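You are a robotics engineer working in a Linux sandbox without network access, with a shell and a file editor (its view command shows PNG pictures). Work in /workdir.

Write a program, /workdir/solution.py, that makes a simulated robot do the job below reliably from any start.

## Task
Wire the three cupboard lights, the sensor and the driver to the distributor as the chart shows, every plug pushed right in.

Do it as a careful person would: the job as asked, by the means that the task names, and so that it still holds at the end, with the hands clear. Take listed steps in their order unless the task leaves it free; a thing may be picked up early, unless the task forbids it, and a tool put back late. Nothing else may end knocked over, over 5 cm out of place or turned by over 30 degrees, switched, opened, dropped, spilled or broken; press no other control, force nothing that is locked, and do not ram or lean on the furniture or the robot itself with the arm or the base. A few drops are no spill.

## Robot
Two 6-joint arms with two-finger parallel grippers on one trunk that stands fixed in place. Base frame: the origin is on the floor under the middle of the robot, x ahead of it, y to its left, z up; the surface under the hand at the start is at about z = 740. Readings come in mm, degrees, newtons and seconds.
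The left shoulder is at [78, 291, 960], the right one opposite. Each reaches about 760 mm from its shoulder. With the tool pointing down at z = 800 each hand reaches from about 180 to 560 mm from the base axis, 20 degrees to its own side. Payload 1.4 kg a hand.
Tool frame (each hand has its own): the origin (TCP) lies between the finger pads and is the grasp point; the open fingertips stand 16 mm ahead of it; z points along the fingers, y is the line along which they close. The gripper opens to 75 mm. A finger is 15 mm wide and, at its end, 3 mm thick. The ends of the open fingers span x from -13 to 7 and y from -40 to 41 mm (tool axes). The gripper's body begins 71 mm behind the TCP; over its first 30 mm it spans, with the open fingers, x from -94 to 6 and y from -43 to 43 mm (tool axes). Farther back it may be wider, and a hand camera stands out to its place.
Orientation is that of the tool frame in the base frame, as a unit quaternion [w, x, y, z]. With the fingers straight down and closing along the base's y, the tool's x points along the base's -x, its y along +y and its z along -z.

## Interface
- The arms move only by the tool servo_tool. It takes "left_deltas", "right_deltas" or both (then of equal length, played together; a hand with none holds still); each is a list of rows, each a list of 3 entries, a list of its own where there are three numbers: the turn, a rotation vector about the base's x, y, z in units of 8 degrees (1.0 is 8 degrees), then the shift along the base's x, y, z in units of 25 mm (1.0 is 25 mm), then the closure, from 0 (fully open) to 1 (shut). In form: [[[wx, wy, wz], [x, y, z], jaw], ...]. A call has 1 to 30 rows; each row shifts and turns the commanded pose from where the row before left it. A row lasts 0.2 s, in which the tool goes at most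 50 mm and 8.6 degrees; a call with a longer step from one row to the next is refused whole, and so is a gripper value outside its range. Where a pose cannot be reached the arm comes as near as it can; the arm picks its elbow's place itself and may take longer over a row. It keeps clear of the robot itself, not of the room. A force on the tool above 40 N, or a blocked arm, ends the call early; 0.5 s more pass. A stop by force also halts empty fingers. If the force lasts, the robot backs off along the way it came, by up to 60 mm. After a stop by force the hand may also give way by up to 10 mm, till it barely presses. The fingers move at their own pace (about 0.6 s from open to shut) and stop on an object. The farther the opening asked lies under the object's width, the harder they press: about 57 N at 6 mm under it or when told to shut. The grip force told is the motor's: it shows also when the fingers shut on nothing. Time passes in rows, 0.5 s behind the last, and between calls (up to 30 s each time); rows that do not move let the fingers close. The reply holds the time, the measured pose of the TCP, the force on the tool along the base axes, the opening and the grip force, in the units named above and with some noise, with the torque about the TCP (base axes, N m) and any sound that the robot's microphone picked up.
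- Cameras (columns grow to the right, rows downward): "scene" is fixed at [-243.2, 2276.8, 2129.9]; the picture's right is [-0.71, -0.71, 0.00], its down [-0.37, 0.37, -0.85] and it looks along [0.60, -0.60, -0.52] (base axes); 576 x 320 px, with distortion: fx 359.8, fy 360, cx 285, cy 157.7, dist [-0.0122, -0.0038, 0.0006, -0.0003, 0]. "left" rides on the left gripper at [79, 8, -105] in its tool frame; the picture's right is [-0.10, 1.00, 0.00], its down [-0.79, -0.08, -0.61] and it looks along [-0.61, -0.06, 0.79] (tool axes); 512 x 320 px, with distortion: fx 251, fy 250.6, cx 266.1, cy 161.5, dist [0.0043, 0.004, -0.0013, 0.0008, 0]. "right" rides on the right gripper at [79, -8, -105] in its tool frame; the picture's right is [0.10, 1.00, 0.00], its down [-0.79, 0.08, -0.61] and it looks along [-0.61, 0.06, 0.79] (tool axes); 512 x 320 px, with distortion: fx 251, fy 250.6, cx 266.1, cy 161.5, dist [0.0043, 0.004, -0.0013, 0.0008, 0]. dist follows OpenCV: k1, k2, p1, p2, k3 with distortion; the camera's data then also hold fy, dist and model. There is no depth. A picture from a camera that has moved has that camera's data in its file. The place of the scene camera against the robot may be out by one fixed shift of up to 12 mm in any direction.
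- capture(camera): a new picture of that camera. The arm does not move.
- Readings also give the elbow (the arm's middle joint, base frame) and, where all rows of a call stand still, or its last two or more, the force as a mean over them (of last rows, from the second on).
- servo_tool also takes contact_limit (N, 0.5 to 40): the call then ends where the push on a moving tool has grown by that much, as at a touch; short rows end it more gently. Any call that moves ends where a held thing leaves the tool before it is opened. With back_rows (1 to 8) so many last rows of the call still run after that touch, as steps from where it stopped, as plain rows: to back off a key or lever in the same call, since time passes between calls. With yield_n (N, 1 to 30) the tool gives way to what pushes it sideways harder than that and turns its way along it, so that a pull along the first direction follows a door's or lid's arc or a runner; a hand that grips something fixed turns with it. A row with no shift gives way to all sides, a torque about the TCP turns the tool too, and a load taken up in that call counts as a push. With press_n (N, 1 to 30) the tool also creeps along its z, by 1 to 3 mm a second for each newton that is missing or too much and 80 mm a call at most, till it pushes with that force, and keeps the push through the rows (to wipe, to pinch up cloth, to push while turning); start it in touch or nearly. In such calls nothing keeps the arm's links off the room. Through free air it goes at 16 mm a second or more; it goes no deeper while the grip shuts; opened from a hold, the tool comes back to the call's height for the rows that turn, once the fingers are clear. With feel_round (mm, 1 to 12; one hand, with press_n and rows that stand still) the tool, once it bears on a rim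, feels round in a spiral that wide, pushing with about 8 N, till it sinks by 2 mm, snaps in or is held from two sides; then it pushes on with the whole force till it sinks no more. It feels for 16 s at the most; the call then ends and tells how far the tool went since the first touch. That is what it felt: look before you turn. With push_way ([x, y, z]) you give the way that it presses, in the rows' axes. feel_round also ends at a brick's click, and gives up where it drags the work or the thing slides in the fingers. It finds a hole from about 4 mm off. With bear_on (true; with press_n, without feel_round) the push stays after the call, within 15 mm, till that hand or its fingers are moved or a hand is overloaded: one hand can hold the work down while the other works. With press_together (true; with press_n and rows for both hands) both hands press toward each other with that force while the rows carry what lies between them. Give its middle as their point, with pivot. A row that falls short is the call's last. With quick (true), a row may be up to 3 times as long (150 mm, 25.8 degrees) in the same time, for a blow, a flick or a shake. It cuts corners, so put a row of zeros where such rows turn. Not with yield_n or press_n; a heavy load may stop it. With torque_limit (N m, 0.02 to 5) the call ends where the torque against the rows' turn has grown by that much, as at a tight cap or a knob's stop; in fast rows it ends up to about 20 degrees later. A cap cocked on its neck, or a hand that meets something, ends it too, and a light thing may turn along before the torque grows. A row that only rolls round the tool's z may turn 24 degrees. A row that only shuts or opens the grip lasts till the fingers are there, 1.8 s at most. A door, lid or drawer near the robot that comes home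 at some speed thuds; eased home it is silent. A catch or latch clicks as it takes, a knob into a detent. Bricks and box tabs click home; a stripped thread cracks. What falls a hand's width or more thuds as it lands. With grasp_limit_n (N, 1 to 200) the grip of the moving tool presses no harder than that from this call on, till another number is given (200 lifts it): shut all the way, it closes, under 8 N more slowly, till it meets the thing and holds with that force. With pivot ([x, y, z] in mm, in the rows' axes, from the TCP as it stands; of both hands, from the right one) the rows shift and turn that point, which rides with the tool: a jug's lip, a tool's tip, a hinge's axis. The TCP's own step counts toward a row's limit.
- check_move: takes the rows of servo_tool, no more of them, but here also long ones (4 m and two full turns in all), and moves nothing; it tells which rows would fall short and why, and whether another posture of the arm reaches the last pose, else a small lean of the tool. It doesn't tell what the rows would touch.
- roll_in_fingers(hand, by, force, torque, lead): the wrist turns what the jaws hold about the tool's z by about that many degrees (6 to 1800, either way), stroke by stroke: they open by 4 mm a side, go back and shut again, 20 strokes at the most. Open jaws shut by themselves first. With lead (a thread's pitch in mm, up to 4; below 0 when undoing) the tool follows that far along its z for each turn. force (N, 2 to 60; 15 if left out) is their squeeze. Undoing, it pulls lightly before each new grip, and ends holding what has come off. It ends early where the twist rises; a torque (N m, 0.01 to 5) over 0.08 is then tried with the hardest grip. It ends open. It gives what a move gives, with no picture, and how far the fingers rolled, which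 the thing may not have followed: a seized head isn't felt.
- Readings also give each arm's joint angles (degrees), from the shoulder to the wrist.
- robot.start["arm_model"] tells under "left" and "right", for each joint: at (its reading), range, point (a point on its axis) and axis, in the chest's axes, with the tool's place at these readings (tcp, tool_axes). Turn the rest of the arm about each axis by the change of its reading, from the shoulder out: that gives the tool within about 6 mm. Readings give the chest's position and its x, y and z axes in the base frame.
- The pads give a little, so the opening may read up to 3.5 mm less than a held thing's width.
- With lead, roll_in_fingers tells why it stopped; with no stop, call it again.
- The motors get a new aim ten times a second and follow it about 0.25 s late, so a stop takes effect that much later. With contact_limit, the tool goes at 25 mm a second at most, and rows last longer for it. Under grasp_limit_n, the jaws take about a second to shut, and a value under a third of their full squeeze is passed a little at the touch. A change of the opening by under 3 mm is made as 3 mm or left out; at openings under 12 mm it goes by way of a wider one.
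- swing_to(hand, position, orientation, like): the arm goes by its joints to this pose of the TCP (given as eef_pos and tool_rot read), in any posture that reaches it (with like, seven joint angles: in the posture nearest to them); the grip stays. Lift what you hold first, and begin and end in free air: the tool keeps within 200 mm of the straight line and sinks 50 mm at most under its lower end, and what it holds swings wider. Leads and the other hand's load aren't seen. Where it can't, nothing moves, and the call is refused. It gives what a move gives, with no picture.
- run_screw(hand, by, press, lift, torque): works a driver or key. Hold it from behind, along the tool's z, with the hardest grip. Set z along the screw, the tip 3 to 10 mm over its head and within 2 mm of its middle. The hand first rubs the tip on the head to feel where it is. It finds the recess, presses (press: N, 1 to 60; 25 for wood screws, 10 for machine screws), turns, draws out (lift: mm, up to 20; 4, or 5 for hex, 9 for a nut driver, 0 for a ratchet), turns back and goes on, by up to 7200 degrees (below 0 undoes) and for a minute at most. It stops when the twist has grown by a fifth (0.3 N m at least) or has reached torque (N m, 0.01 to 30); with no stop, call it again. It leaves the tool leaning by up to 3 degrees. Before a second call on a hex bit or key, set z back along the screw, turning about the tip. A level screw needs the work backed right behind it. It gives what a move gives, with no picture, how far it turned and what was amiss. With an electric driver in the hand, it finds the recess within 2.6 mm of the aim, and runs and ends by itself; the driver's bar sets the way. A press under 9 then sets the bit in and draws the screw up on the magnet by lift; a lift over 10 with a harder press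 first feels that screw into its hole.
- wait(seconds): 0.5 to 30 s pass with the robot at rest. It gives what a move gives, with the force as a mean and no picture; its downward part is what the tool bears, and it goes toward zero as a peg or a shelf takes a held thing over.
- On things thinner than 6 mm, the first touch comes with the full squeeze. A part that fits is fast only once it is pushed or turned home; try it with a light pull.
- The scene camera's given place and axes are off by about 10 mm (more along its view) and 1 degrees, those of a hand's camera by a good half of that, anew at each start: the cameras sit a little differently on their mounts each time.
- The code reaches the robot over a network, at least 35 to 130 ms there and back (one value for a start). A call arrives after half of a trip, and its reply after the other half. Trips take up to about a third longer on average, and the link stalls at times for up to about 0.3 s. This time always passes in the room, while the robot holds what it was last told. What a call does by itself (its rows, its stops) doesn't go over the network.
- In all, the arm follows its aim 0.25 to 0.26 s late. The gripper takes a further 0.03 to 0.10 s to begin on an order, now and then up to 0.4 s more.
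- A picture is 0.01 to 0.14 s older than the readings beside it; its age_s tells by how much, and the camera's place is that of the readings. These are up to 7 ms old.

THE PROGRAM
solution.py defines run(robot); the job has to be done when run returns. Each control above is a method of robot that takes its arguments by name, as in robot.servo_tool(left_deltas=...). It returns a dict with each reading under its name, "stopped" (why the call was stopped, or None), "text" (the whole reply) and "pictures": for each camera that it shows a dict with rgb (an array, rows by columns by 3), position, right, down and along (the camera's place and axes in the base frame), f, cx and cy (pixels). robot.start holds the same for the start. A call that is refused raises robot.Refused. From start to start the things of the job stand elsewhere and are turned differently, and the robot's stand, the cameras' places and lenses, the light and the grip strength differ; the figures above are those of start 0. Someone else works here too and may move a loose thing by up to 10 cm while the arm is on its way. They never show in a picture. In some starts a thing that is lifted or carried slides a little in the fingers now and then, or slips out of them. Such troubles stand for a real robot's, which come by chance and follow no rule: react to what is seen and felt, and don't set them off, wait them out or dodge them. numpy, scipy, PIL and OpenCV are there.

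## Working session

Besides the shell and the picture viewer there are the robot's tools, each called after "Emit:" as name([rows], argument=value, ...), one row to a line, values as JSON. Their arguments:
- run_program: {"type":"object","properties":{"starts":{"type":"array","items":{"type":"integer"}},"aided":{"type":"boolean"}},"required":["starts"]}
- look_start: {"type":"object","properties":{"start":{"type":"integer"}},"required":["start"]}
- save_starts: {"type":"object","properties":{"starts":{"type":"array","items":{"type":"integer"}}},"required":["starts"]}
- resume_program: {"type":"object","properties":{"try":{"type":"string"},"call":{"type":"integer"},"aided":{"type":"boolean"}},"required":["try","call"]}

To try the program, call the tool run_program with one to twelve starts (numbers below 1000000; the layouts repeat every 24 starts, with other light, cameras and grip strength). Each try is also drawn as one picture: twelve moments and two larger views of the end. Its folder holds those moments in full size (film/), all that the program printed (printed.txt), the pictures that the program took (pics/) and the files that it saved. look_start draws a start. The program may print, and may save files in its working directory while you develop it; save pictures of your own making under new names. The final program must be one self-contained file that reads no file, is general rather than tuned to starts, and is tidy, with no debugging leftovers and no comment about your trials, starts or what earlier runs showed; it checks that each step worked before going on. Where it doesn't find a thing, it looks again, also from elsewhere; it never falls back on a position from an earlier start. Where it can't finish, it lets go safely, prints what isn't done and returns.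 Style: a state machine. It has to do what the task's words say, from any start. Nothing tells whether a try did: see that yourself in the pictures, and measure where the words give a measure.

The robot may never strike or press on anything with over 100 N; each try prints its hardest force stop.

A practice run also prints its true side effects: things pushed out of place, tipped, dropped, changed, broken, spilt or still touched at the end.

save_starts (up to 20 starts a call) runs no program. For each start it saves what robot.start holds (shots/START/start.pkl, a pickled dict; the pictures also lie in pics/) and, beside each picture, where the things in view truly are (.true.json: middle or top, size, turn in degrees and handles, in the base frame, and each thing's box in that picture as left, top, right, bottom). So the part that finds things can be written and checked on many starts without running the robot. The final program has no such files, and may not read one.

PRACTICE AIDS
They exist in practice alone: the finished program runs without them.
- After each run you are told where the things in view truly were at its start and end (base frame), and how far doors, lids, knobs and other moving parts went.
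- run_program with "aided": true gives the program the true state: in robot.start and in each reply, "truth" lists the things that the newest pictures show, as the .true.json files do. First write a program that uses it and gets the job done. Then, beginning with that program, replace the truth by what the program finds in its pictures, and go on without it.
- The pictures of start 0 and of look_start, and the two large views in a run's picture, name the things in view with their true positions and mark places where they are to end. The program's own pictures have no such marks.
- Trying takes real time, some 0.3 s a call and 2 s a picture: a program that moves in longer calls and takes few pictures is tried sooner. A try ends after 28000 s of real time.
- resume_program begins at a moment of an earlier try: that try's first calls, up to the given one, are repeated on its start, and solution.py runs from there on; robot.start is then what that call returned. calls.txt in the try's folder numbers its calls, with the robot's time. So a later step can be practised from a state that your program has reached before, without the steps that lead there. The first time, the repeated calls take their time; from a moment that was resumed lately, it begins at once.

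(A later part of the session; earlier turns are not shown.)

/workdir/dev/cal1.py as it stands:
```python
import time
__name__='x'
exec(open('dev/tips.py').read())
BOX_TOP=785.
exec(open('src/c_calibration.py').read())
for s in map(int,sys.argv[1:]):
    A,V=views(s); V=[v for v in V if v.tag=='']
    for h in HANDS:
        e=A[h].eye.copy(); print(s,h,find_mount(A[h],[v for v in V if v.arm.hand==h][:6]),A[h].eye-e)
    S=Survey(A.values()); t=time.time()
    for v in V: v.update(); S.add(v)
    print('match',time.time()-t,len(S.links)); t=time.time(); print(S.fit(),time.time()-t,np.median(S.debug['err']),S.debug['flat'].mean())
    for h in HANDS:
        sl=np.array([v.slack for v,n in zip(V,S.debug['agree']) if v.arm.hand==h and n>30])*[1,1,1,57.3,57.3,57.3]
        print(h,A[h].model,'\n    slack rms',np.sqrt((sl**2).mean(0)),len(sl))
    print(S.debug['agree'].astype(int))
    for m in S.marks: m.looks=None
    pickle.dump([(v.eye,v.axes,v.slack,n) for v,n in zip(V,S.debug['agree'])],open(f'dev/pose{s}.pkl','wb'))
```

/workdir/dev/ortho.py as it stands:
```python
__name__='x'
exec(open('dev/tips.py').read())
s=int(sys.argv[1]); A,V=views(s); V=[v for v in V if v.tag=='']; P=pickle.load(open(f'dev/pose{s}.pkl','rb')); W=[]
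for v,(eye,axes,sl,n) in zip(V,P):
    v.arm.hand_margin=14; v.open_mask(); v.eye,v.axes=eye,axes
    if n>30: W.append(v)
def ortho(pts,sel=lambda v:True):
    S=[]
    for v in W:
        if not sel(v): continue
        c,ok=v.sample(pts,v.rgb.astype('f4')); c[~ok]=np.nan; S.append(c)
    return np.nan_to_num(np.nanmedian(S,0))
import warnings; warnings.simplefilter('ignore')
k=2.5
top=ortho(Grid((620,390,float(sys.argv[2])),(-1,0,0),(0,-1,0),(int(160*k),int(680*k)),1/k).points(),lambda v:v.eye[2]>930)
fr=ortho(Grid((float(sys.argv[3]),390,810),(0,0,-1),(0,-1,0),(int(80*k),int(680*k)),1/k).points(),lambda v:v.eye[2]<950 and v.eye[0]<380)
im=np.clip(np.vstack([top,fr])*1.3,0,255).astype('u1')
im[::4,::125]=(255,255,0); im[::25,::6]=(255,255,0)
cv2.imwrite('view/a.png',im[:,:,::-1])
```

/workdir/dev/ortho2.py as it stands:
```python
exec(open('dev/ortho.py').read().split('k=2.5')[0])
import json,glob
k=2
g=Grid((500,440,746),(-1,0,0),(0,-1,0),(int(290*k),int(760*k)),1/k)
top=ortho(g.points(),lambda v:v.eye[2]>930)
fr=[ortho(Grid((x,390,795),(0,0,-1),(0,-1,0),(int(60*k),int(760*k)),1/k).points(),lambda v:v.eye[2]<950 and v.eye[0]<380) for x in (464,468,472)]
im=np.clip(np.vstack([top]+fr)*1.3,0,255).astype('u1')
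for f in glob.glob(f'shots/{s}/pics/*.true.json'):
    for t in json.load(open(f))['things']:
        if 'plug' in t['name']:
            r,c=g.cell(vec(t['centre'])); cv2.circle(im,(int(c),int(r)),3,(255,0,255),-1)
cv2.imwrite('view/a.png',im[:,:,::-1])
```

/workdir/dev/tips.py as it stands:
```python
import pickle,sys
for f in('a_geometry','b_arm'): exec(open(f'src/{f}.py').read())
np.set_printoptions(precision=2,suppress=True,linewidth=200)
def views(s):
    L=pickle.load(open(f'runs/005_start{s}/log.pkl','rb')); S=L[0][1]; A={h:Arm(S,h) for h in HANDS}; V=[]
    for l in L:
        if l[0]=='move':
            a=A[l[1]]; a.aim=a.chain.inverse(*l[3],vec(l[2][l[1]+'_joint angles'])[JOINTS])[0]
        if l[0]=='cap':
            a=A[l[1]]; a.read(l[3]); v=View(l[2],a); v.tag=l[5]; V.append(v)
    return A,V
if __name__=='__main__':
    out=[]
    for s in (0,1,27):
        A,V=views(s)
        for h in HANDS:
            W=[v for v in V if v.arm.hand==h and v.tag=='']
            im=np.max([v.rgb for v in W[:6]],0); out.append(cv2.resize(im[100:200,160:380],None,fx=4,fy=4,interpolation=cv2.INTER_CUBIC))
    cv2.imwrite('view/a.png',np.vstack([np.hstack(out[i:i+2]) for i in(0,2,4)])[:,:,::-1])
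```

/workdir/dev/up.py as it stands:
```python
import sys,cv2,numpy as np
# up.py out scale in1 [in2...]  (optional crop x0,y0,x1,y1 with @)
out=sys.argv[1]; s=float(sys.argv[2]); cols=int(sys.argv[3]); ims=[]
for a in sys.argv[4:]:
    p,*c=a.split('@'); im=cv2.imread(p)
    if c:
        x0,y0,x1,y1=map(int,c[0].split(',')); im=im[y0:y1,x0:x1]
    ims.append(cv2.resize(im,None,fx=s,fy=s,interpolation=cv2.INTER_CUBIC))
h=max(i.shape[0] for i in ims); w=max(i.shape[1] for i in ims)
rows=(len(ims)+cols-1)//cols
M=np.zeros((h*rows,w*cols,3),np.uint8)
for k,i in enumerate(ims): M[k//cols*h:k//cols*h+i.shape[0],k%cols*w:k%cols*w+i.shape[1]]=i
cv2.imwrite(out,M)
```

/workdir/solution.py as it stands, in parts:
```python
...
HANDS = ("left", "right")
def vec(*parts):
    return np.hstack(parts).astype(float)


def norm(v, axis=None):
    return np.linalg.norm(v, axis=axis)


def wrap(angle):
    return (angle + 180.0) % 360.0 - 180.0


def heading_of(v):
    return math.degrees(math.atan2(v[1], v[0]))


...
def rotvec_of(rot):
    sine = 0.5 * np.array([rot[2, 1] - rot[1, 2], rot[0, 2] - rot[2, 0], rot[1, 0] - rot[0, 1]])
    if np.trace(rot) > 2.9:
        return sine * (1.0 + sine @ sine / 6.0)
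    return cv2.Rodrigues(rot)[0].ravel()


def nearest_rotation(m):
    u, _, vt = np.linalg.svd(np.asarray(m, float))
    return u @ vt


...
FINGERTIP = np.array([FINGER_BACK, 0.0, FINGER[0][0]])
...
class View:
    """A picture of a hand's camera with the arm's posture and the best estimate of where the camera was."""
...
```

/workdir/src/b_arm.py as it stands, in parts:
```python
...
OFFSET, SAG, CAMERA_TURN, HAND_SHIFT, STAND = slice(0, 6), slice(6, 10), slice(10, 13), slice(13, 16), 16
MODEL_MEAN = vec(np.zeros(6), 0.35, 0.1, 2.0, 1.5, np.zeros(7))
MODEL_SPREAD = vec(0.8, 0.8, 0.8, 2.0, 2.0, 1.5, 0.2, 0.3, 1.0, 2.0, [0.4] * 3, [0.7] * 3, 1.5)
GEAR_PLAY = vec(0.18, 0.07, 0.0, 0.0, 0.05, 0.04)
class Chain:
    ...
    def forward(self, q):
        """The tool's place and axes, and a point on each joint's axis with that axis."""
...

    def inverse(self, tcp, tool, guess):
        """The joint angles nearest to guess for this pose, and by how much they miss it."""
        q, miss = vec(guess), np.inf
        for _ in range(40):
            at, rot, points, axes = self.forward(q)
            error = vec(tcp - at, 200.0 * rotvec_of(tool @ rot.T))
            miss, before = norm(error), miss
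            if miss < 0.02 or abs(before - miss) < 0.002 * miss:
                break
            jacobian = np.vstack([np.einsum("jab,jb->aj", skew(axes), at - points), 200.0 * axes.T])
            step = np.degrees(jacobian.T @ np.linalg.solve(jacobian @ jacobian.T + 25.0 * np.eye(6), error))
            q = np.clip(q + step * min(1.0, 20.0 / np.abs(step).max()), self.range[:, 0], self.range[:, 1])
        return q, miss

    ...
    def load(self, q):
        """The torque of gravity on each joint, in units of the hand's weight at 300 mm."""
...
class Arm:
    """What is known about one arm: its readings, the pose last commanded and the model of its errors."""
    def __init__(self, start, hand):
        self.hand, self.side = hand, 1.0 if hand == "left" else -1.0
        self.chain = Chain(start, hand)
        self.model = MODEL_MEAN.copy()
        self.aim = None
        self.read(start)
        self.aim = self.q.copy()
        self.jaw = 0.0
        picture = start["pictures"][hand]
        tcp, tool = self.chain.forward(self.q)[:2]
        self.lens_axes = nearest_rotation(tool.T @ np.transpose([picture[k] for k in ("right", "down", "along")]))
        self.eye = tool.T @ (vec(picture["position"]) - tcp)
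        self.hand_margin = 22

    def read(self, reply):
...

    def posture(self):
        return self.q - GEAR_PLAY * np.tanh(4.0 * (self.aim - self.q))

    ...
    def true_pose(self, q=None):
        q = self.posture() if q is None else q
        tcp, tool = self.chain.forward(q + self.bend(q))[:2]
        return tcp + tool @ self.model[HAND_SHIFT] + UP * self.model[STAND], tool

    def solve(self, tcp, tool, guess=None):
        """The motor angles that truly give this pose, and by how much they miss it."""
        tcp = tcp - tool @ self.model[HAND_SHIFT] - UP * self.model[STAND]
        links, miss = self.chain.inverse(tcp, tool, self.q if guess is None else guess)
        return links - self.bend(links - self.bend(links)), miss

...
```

View /workdir/view/a.png

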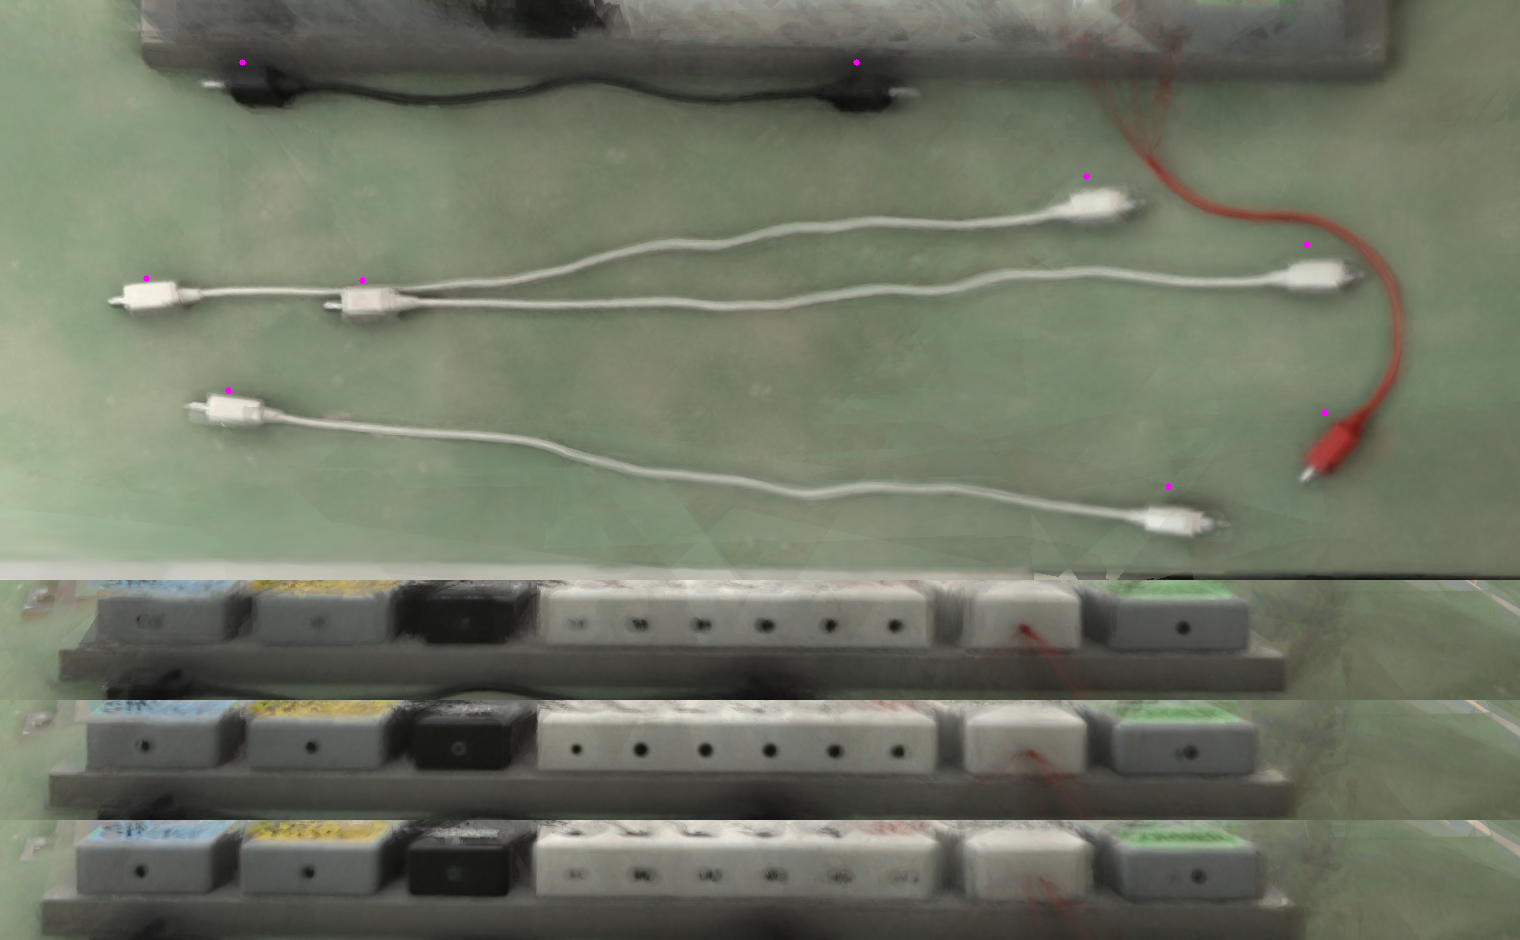

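```bash
cd /workdir && python3 dev/ortho2.py 1 && cp view/a.png view/b.png && python3 dev/ortho2.py 27 && python3 dev/up.py view/c.png 1 1 view/b.png@0,0,1520,580 view/a.png@0,0,1520,580; python3 dev/cal1.py 0 1 27 | grep -A1 -E "^(left|right)"
```

```text
left [ 0.55 -0.79  0.43  2.   -0.54  1.03  0.32 -0.01  2.26  4.27 -0.27  0.39 -0.28  2.63  0.61 -2.    0.44] 
    slack rms [0.34 0.36 0.38 0.12 0.09 0.1 ] 44
right [-0.19 -0.41  0.18  3.75  1.94  0.78  0.23  0.1   2.45  1.39 -0.31 -0.05  0.05  2.62  0.08 -2.47  1.29] 
    slack rms [0.37 0.4  0.27 0.1  0.09 0.1 ] 41
--
left [-1.09 -1.21  0.88  1.37 -0.91 -0.8   0.39  0.21  2.17  4.08 -0.05 -0.01 -0.15  2.25  0.59 -2.04  1.62] 
    slack rms [0.41 0.48 0.45 0.12 0.1  0.11] 44
right [ 0.79 -0.97  0.15  0.18  0.33  1.78  0.3   0.26  2.3   1.84  0.36 -0.08  0.24  2.   -0.4  -2.31  1.65] 
    slack rms [0.34 0.39 0.24 0.08 0.07 0.11] 43
--
left [-0.36 -0.6   0.14 -1.05 -1.42 -1.67  0.25 -0.05  2.04  4.02 -0.26  0.62  0.01  2.72  0.32 -2.61  2.2 ] 
    slack rms [0.31 0.34 0.4  0.1  0.08 0.07] 44
right [ 0.48 -0.58  0.31 -1.29  1.94 -0.83  0.2   0.06  1.97  0.91 -0.12 -0.36 -0.12  2.01  0.21 -2.75  2.8 ] 
    slack rms [0.36 0.34 0.28 0.09 0.08 0.08] 43
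```

View /workdir/view/c.png

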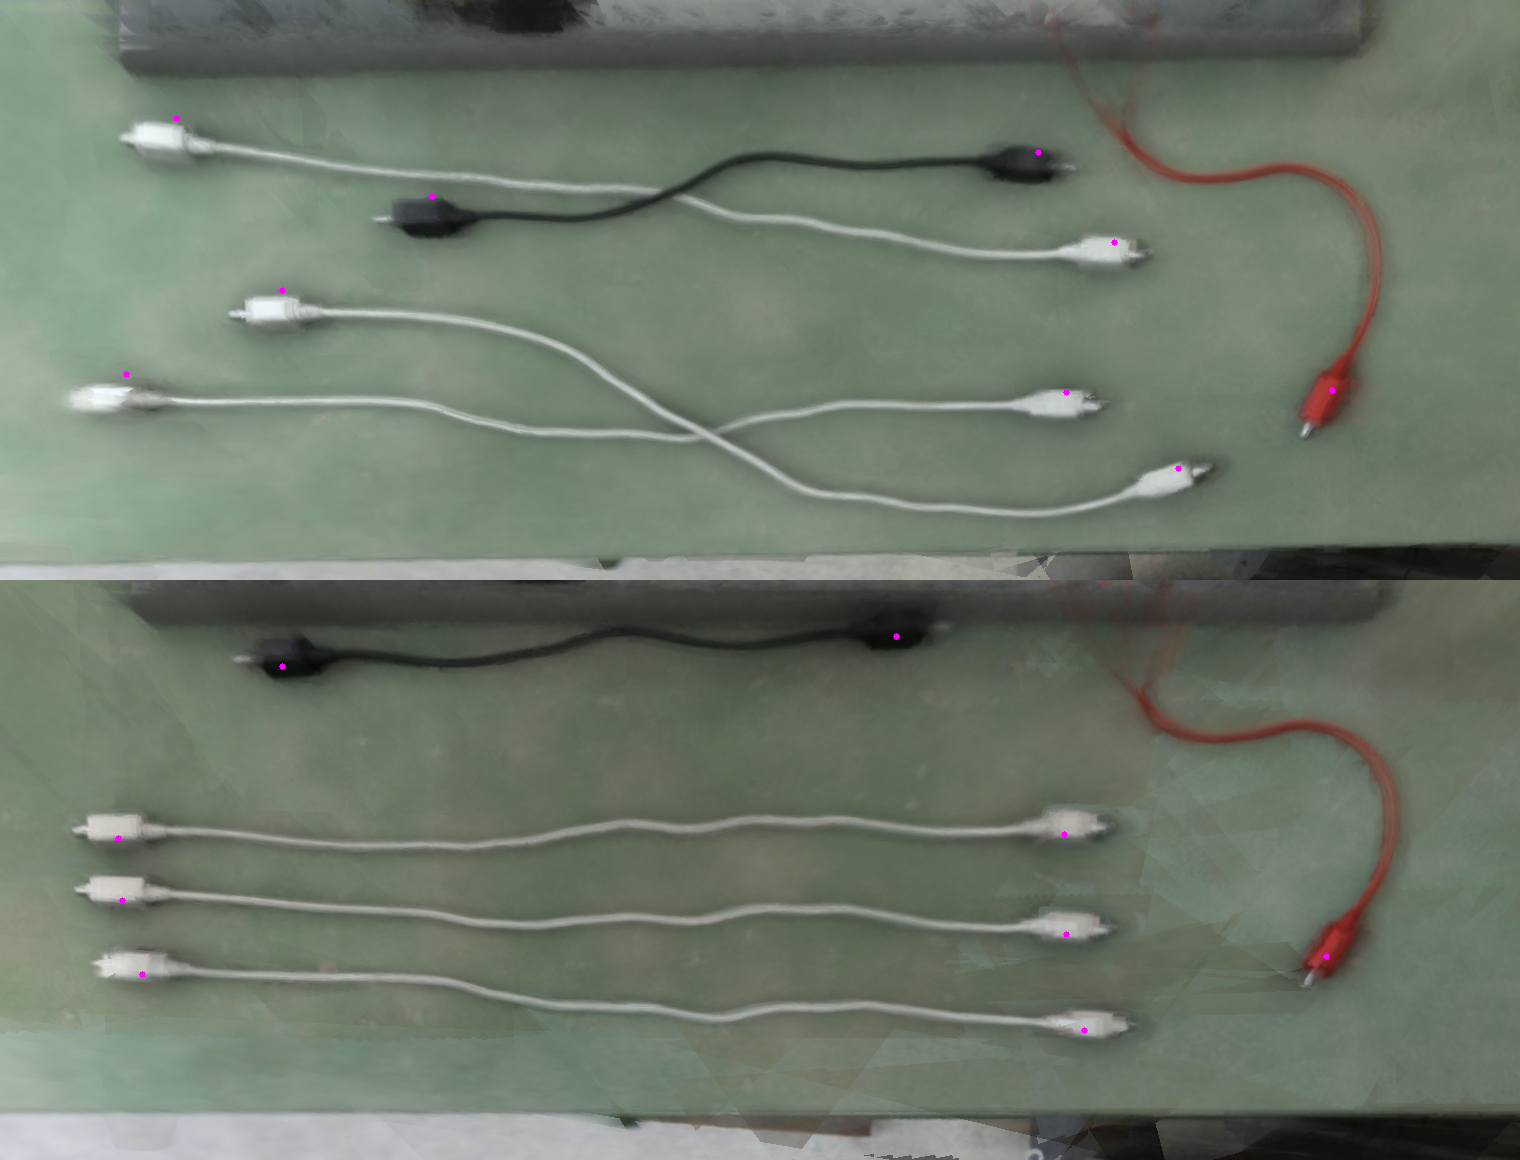

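```bash
cd /workdir
python3 - <<'E'
import re
p='src/b_arm.py'; s=open(p).read()
s=s.replace('''MODEL_MEAN = vec(np.zeros(6), 0.35, 0.1, 2.0, 1.5, np.zeros(7))
MODEL_SPREAD = vec(0.8, 0.8, 0.8, 2.0, 2.0, 1.5, 0.2, 0.3, 1.0, 2.0, [0.4] * 3, [0.7] * 3, 1.5)''',
'''MODEL_MEAN = vec(0.0, -0.6, 0.3, np.zeros(3), 0.3, 0.1, 2.2, 2.7, np.zeros(3), 2.6, 0.0, -2.8, 1.5)
MODEL_SPREAD = vec(0.8, 0.6, 0.6, 2.0, 2.0, 1.5, 0.1, 0.15, 0.4, 1.5, [0.4] * 3, [0.6] * 3, 1.0)''')
s=s.replace('''    def inverse(self, tcp, tool, guess):
        """The joint angles nearest to guess for this pose, and by how much they miss it."""
        q, miss = vec(guess), np.inf
''','''    def guess(self, tcp, tool):
        """The first posture, swung toward this place and with the hand turned to these axes."""
        swing = wrap(heading_of(tcp - self.points[0]) - heading_of(self.tcp - self.points[0]))
        spin = heading_of(tool[:, 1]) - heading_of(self.tool[:, 1]) - swing
        return wrap(self.at + vec(swing, np.zeros(4), spin) * self.axes[:, 2])

    def inverse(self, tcp, tool, guess=None):
        """The joint angles nearest to guess for this pose, and by how much they miss it."""
        q, miss = self.guess(tcp, tool) if guess is None else vec(guess), np.inf
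''')
s=s.replace("self.chain.inverse(tcp, tool, self.q if guess is None else guess)","self.chain.inverse(tcp, tool, guess)")
s=s.replace('''        self.eye = tool.T @ (vec(picture["position"]) - tcp)
''','''        self.eye = self.told_eye = tool.T @ (vec(picture["position"]) - tcp)
''')
s=s.replace('''    def posture(self):''','''    def read_picture(self, picture):
        """Takes the posture from the camera's place, since the arm creeps on for a moment after a move."""
        tool = nearest_rotation(np.transpose([picture[k] for k in ("right", "down", "along")])) @ self.lens_axes.T
        self.q = self.chain.inverse(vec(picture["position"]) - tool @ self.told_eye, tool, self.q)[0]

    def posture(self):''')
open(p,'w').write(s)
E
cat > src/d_motion.py <<'E'
# ----------------------------------------------------------------------------------------------------------------
# Motion: straight paths, and the joints' friction taken out by feed-forward and by closing the loop
# ----------------------------------------------------------------------------------------------------------------

FRICTION = vec(0.22, 0.65, 0.52, 0.45, 0.36, 0.33)
STICKINESS = vec(0.12, 0.17, 0.28, 0.22, 0.13, 0.15)
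FULL_GAP, MOST_ROWS, ROW_TURN = 75.0, 30, 7.0


class Trouble(Exception):
    """A step did not work out."""


class Rig:
    """Moves the arms and takes their pictures."""

    def __init__(self, robot):
        self.robot = robot
        self.arms = [Arm(robot.start, hand) for hand in HANDS]

    def play(self, arm, aims, **options):
        """Commands these motor angles, one to a row. Returns why the rows ended early, if they did."""
        for first in range(0, len(aims), MOST_ROWS):
            part = np.vstack([arm.aim, aims[first:first + MOST_ROWS]])
            poses = [arm.chain.forward(q)[:2] for q in part]
            rows = [[(np.degrees(rotvec_of(tool @ last_tool.T)) / 8.0).tolist(), ((tcp - last) / 25.0).tolist(), arm.jaw]
                    for (last, last_tool), (tcp, tool) in zip(poses, poses[1:])]
            try:
                reply = self.robot.servo_tool(**{arm.hand + "_deltas": rows}, **options)
            except self.robot.Refused as refusal:
                raise Trouble(f"a move was refused: {refusal}") from refusal
            arm.aim = part[-1]
            for each in self.arms:
                each.read(reply)
            stopped = reply["stopped"] or ("out of reach" if "out of reach" in reply["text"] else None)
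            if stopped:
                line = np.vstack([np.linspace(a, b, 20) for a, b in zip(part, part[1:])])
                arm.aim = line[norm(line - arm.q, 1).argmin()]
                return stopped
        return None

    @staticmethod
    def path(arm, poses, speed):
        """Motor angles, a row apart, that lead through these poses of the tool on straight lines."""
        knots, rows = [arm.q], [0.0]
        for tcp, tool in poses:
            start, (goal, miss) = knots[-1], arm.solve(tcp, tool)
            if miss > 2.0:
                raise Trouble(f"the {arm.hand} hand cannot reach {np.round(tcp).tolist()}")
            origin = arm.true_pose(start)[0]
            for part in np.linspace(0, 1, 2 + int(norm(tcp - origin) / 25 + np.abs(goal - start).max() / 12))[1:]:
                q = start + part * (goal - start)
                straight, miss = arm.solve(origin + part * (tcp - origin), arm.true_pose(q)[1], q)
                knots.append(straight if miss < 1.0 else q)
                (a, a_tool), (b, b_tool) = [arm.chain.forward(k)[:2] for k in knots[-2:]]
                angle = math.degrees(norm(rotvec_of(b_tool @ a_tool.T)))
                rows.append(rows[-1] + max(norm(b - a) / speed, angle / ROW_TURN, 1e-6))
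        pace = np.cumsum([0.5] + [1.0] * math.ceil(rows[-1] - 1.3) + [0.55, 0.25])
        return np.transpose([np.interp(pace / pace[-1] * rows[-1], rows, joint) for joint in np.transpose(knots)])

    def follow(self, arm, path, **options):
        """Plays a path with each joint's aim ahead of it by that joint's friction."""
        way, aims = np.clip((arm.aim - arm.q) / FRICTION, -1, 1), []
        for before, q in zip(np.vstack([arm.q, path]), path):
            way = np.clip(way + (q - before) / 0.06, -1, 1)
            aims.append(q + FRICTION * way)
        stopped = self.play(arm, aims, **options)
        if not stopped:
            drift = arm.aim - arm.q - FRICTION * way
            arm.aim = arm.aim - drift * (0.2 if np.abs(drift).max() < 1.2 else 1.0)
        return stopped

    def move(self, arm, *poses, speed=38.0):
        """Goes through these poses of the tool, in free air."""
        stopped = self.follow(arm, self.path(arm, poses, speed))
        if stopped:
            raise Trouble(f"the {arm.hand} arm was stopped: {stopped}")

    def settle(self, arm, tcp, tool, tolerance=(1.0, 1.0, 1.0), axes=np.eye(3), tip=FINGERTIP, **options):
        """Nudges the joints that promise most until a point of the tool is in place, along the given axes."""
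        scale = np.diag(1.0 / vec(tolerance)) @ axes.T
        for attempt in range(13):
            at, rot = arm.true_pose()
            points, joints = arm.chain.forward(arm.q)[2:]
            error = vec(scale @ (tcp + tool @ tip - at - rot @ tip), np.degrees(rotvec_of(tool @ rot.T)) / 2.5)
            note("   settle", attempt, error.round(1))  #DBG
            if norm(error) < 1.0 + 0.06 * attempt or attempt == 12:
                return norm(error) < 2.0
            effect = np.vstack([scale @ np.radians(np.cross(joints, at + rot @ tip - points)).T, joints.T / 2.5])
            plans = []
            for used in itertools.product((0.0, 1.0), repeat=6):
                part = effect * used
                step = np.linalg.solve(part.T @ part + 0.05 * np.eye(6), part.T @ error)
                plans.append((norm(error - part @ step) ** 2 + norm(part * STICKINESS) ** 2, step))
            step = min(plans[1:], key=lambda plan: plan[0])[1]
            way, lag = np.sign(step) * (np.abs(step) > 0.01), arm.aim - arm.q
            lag = np.where(way, way * np.maximum(0.8 * FRICTION, way * lag), np.clip(lag, -FRICTION / 2, FRICTION / 2))
            aim = arm.q + step + lag
            if self.play(arm, np.linspace(arm.aim, aim, 3 + int(np.abs(step).max()))[1:], **options):
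                return False

    def grip(self, arm, gap):
        """Opens or shuts the fingers where they are."""
        arm.jaw = float(np.clip(1.0 - gap / FULL_GAP, 0.0, 1.0))
        self.play(arm, [arm.aim] * 3)

    def look(self, arm):
        picture = self.robot.capture(camera=arm.hand)["pictures"][arm.hand]
        arm.read_picture(picture)
        return View(picture, arm)
E
cat > dev/hooks.py <<'E'
# ---- development hooks ----
import pickle as _pk, time as _tm, traceback as _tb
_LOG = []; _CALLS = []; _T = [0.0]
def note(*a):
    _LOG.append(f"[{len(_CALLS)} {_T[0]:.0f}s] " + " ".join(str(x) for x in a))
def show(*a, **k):
    pass
class _Rec:
    def __init__(s, r):
        s._r = r; s.start = r.start; s.Refused = r.Refused
    def __getattr__(s, n):
        def f(**k):
            try:
                r = getattr(s._r, n)(**k)
            except s._r.Refused as e:
                _CALLS.append((n, k, str(e))); raise
            c = dict(r); c["pictures"] = {h: {a: b for a, b in p.items() if a != "rgb"} for h, p in r.get("pictures", {}).items()}
            _CALLS.append((n, k, c)); _T[0] = r.get("t", _T[0])
            if r.get("stopped"): note("  stopped:", r["stopped"][:110])
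            return r
        return f
_run = run
def run(robot):
    np.set_printoptions(precision=2, suppress=True, linewidth=220)
    try:
        _run(_Rec(robot))
    except Exception:
        note(_tb.format_exc()); print(_tb.format_exc()[-600:])
    note("cpu", _tm.process_time())
    _pk.dump((dict(robot.start), _CALLS), open("calls.pkl", "wb")); open("log.txt", "w").write("\n".join(_LOG) + "\n")
E
cat > dev/build.py <<'E'
import glob,sys,re
# build.py final | build.py dev [experiment.py]
def source(extra=None,final=False):
    parts=[open(f).read().rstrip('\n')+'\n' for f in sorted(glob.glob('/workdir/src/*.py'))]
    s='\n\n'.join(parts)
    if final: return ''.join(l for l in s.splitlines(True) if not l.rstrip().endswith('#DBG'))
    if extra: s+='\n\n'+open(extra).read()
    return s+'\n\n'+open('/workdir/dev/hooks.py').read()
if __name__=='__main__':
    s=source(sys.argv[2] if len(sys.argv)>2 else None,sys.argv[1]=='final'); compile(s,'solution.py','exec'); open('/workdir/solution.py','w').write(s); print(len(s.splitlines()),'lines')
E
cat > dev/rp.py <<'E'
"""replay helpers: load(run) -> fake robot; module(run or None) -> namespace"""
import pickle,glob,sys,os,cv2,numpy as np
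sys.path.insert(0,'/workdir/dev')
np.set_printoptions(precision=2,suppress=True,linewidth=220)
class End(BaseException): pass
class Fake:
    class Refused(Exception): pass
    def __init__(s,run,limit=None):
        s.start,s.calls=pickle.load(open(f'{run}/calls.pkl','rb')); s.i=0; s.limit=limit or len(s.calls); s.run=run
        s.pics=sorted([f for f in glob.glob(f'{run}/pics/*.png') if not os.path.basename(f).startswith('000_')],key=lambda f:int(os.path.basename(f).split('_')[0])); s.k=0
    def __getattr__(s,n):
        def f(**k):
            if s.i>=s.limit: raise End()
            name,kw,r=s.calls[s.i]
            if name!=n or set(kw)!=set(k): print('diverged at',s.i,name,n); raise End()
            s.i+=1
            if isinstance(r,str): raise s.Refused(r)
            r=dict(r); r['pictures']={h:dict(p) for h,p in r['pictures'].items()}
            for h,p in r['pictures'].items():
                assert h in s.pics[s.k],(h,s.pics[s.k]); p['rgb']=cv2.imread(s.pics[s.k])[:,:,::-1].copy(); s.k+=1
            return r
        return f
def module(run=None,extra=None):
    import build,types
    m=types.ModuleType('sol'); sys.modules['sol']=m
    src=open(f'{run}/solution.py').read() if run else build.source(extra if extra else '/workdir/dev/norun.py')
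    open('/tmp/sol_cur.py','w').write(src)
    exec(compile(src,'/tmp/sol_cur.py','exec'),m.__dict__); return m
E
cat > dev/norun.py <<'E'
if 'run' not in globals():
    def run(robot): pass
E
python3 - <<'E'
import pickle
L=pickle.load(open('/workdir/runs/005_start0/log.pkl','rb'))
p=[l for l in L if l[0]=='cap'][3][2]; print({k:v for k,v in p.items() if k!='rgb'})
E
```

```text
{'position': array([388.3, 181.2, 884. ]), 'right': array([-0.9826,  0.1803,  0.0431]), 'down': array([0.1102, 0.3809, 0.918 ]), 'along': array([ 0.1492,  0.9068, -0.3942]), 'f': 251.0, 'cx': 266.1, 'cy': 161.5, 'fy': 250.6, 'dist': array([ 0.0043,  0.004 , -0.0013,  0.0008,  0.    ]), 'model': 'radial', 'age_s': 0.015}
```

```bash
cd /workdir && ls runs/006_start4/pics runs/007_start0/film; python3 dev/up.py view/a.png 1.8 2 $(ls runs/006_start4/pics/*.png | grep -v 000_ | head -6)
```

```text
runs/006_start4/pics:
000_left.json
000_left.png
000_right.json
000_right.png
000_scene.json
000_scene.png
006_left.json
006_left.png
008_left.json
008_left.png
009_right.json
009_right.png
012_left.json
012_left.png
013_right.json
013_right.png
015_left.json
015_left.png
016_right.json
016_right.png

runs/007_start0/film:
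00_0s.png
01_17s.png
02_33s.png
03_48s.png
04_63s.png
05_79s.png
06_94s.png
07_111s.png
08_130s.png
09_154s.png
10_183s.png
11_209s.png
```

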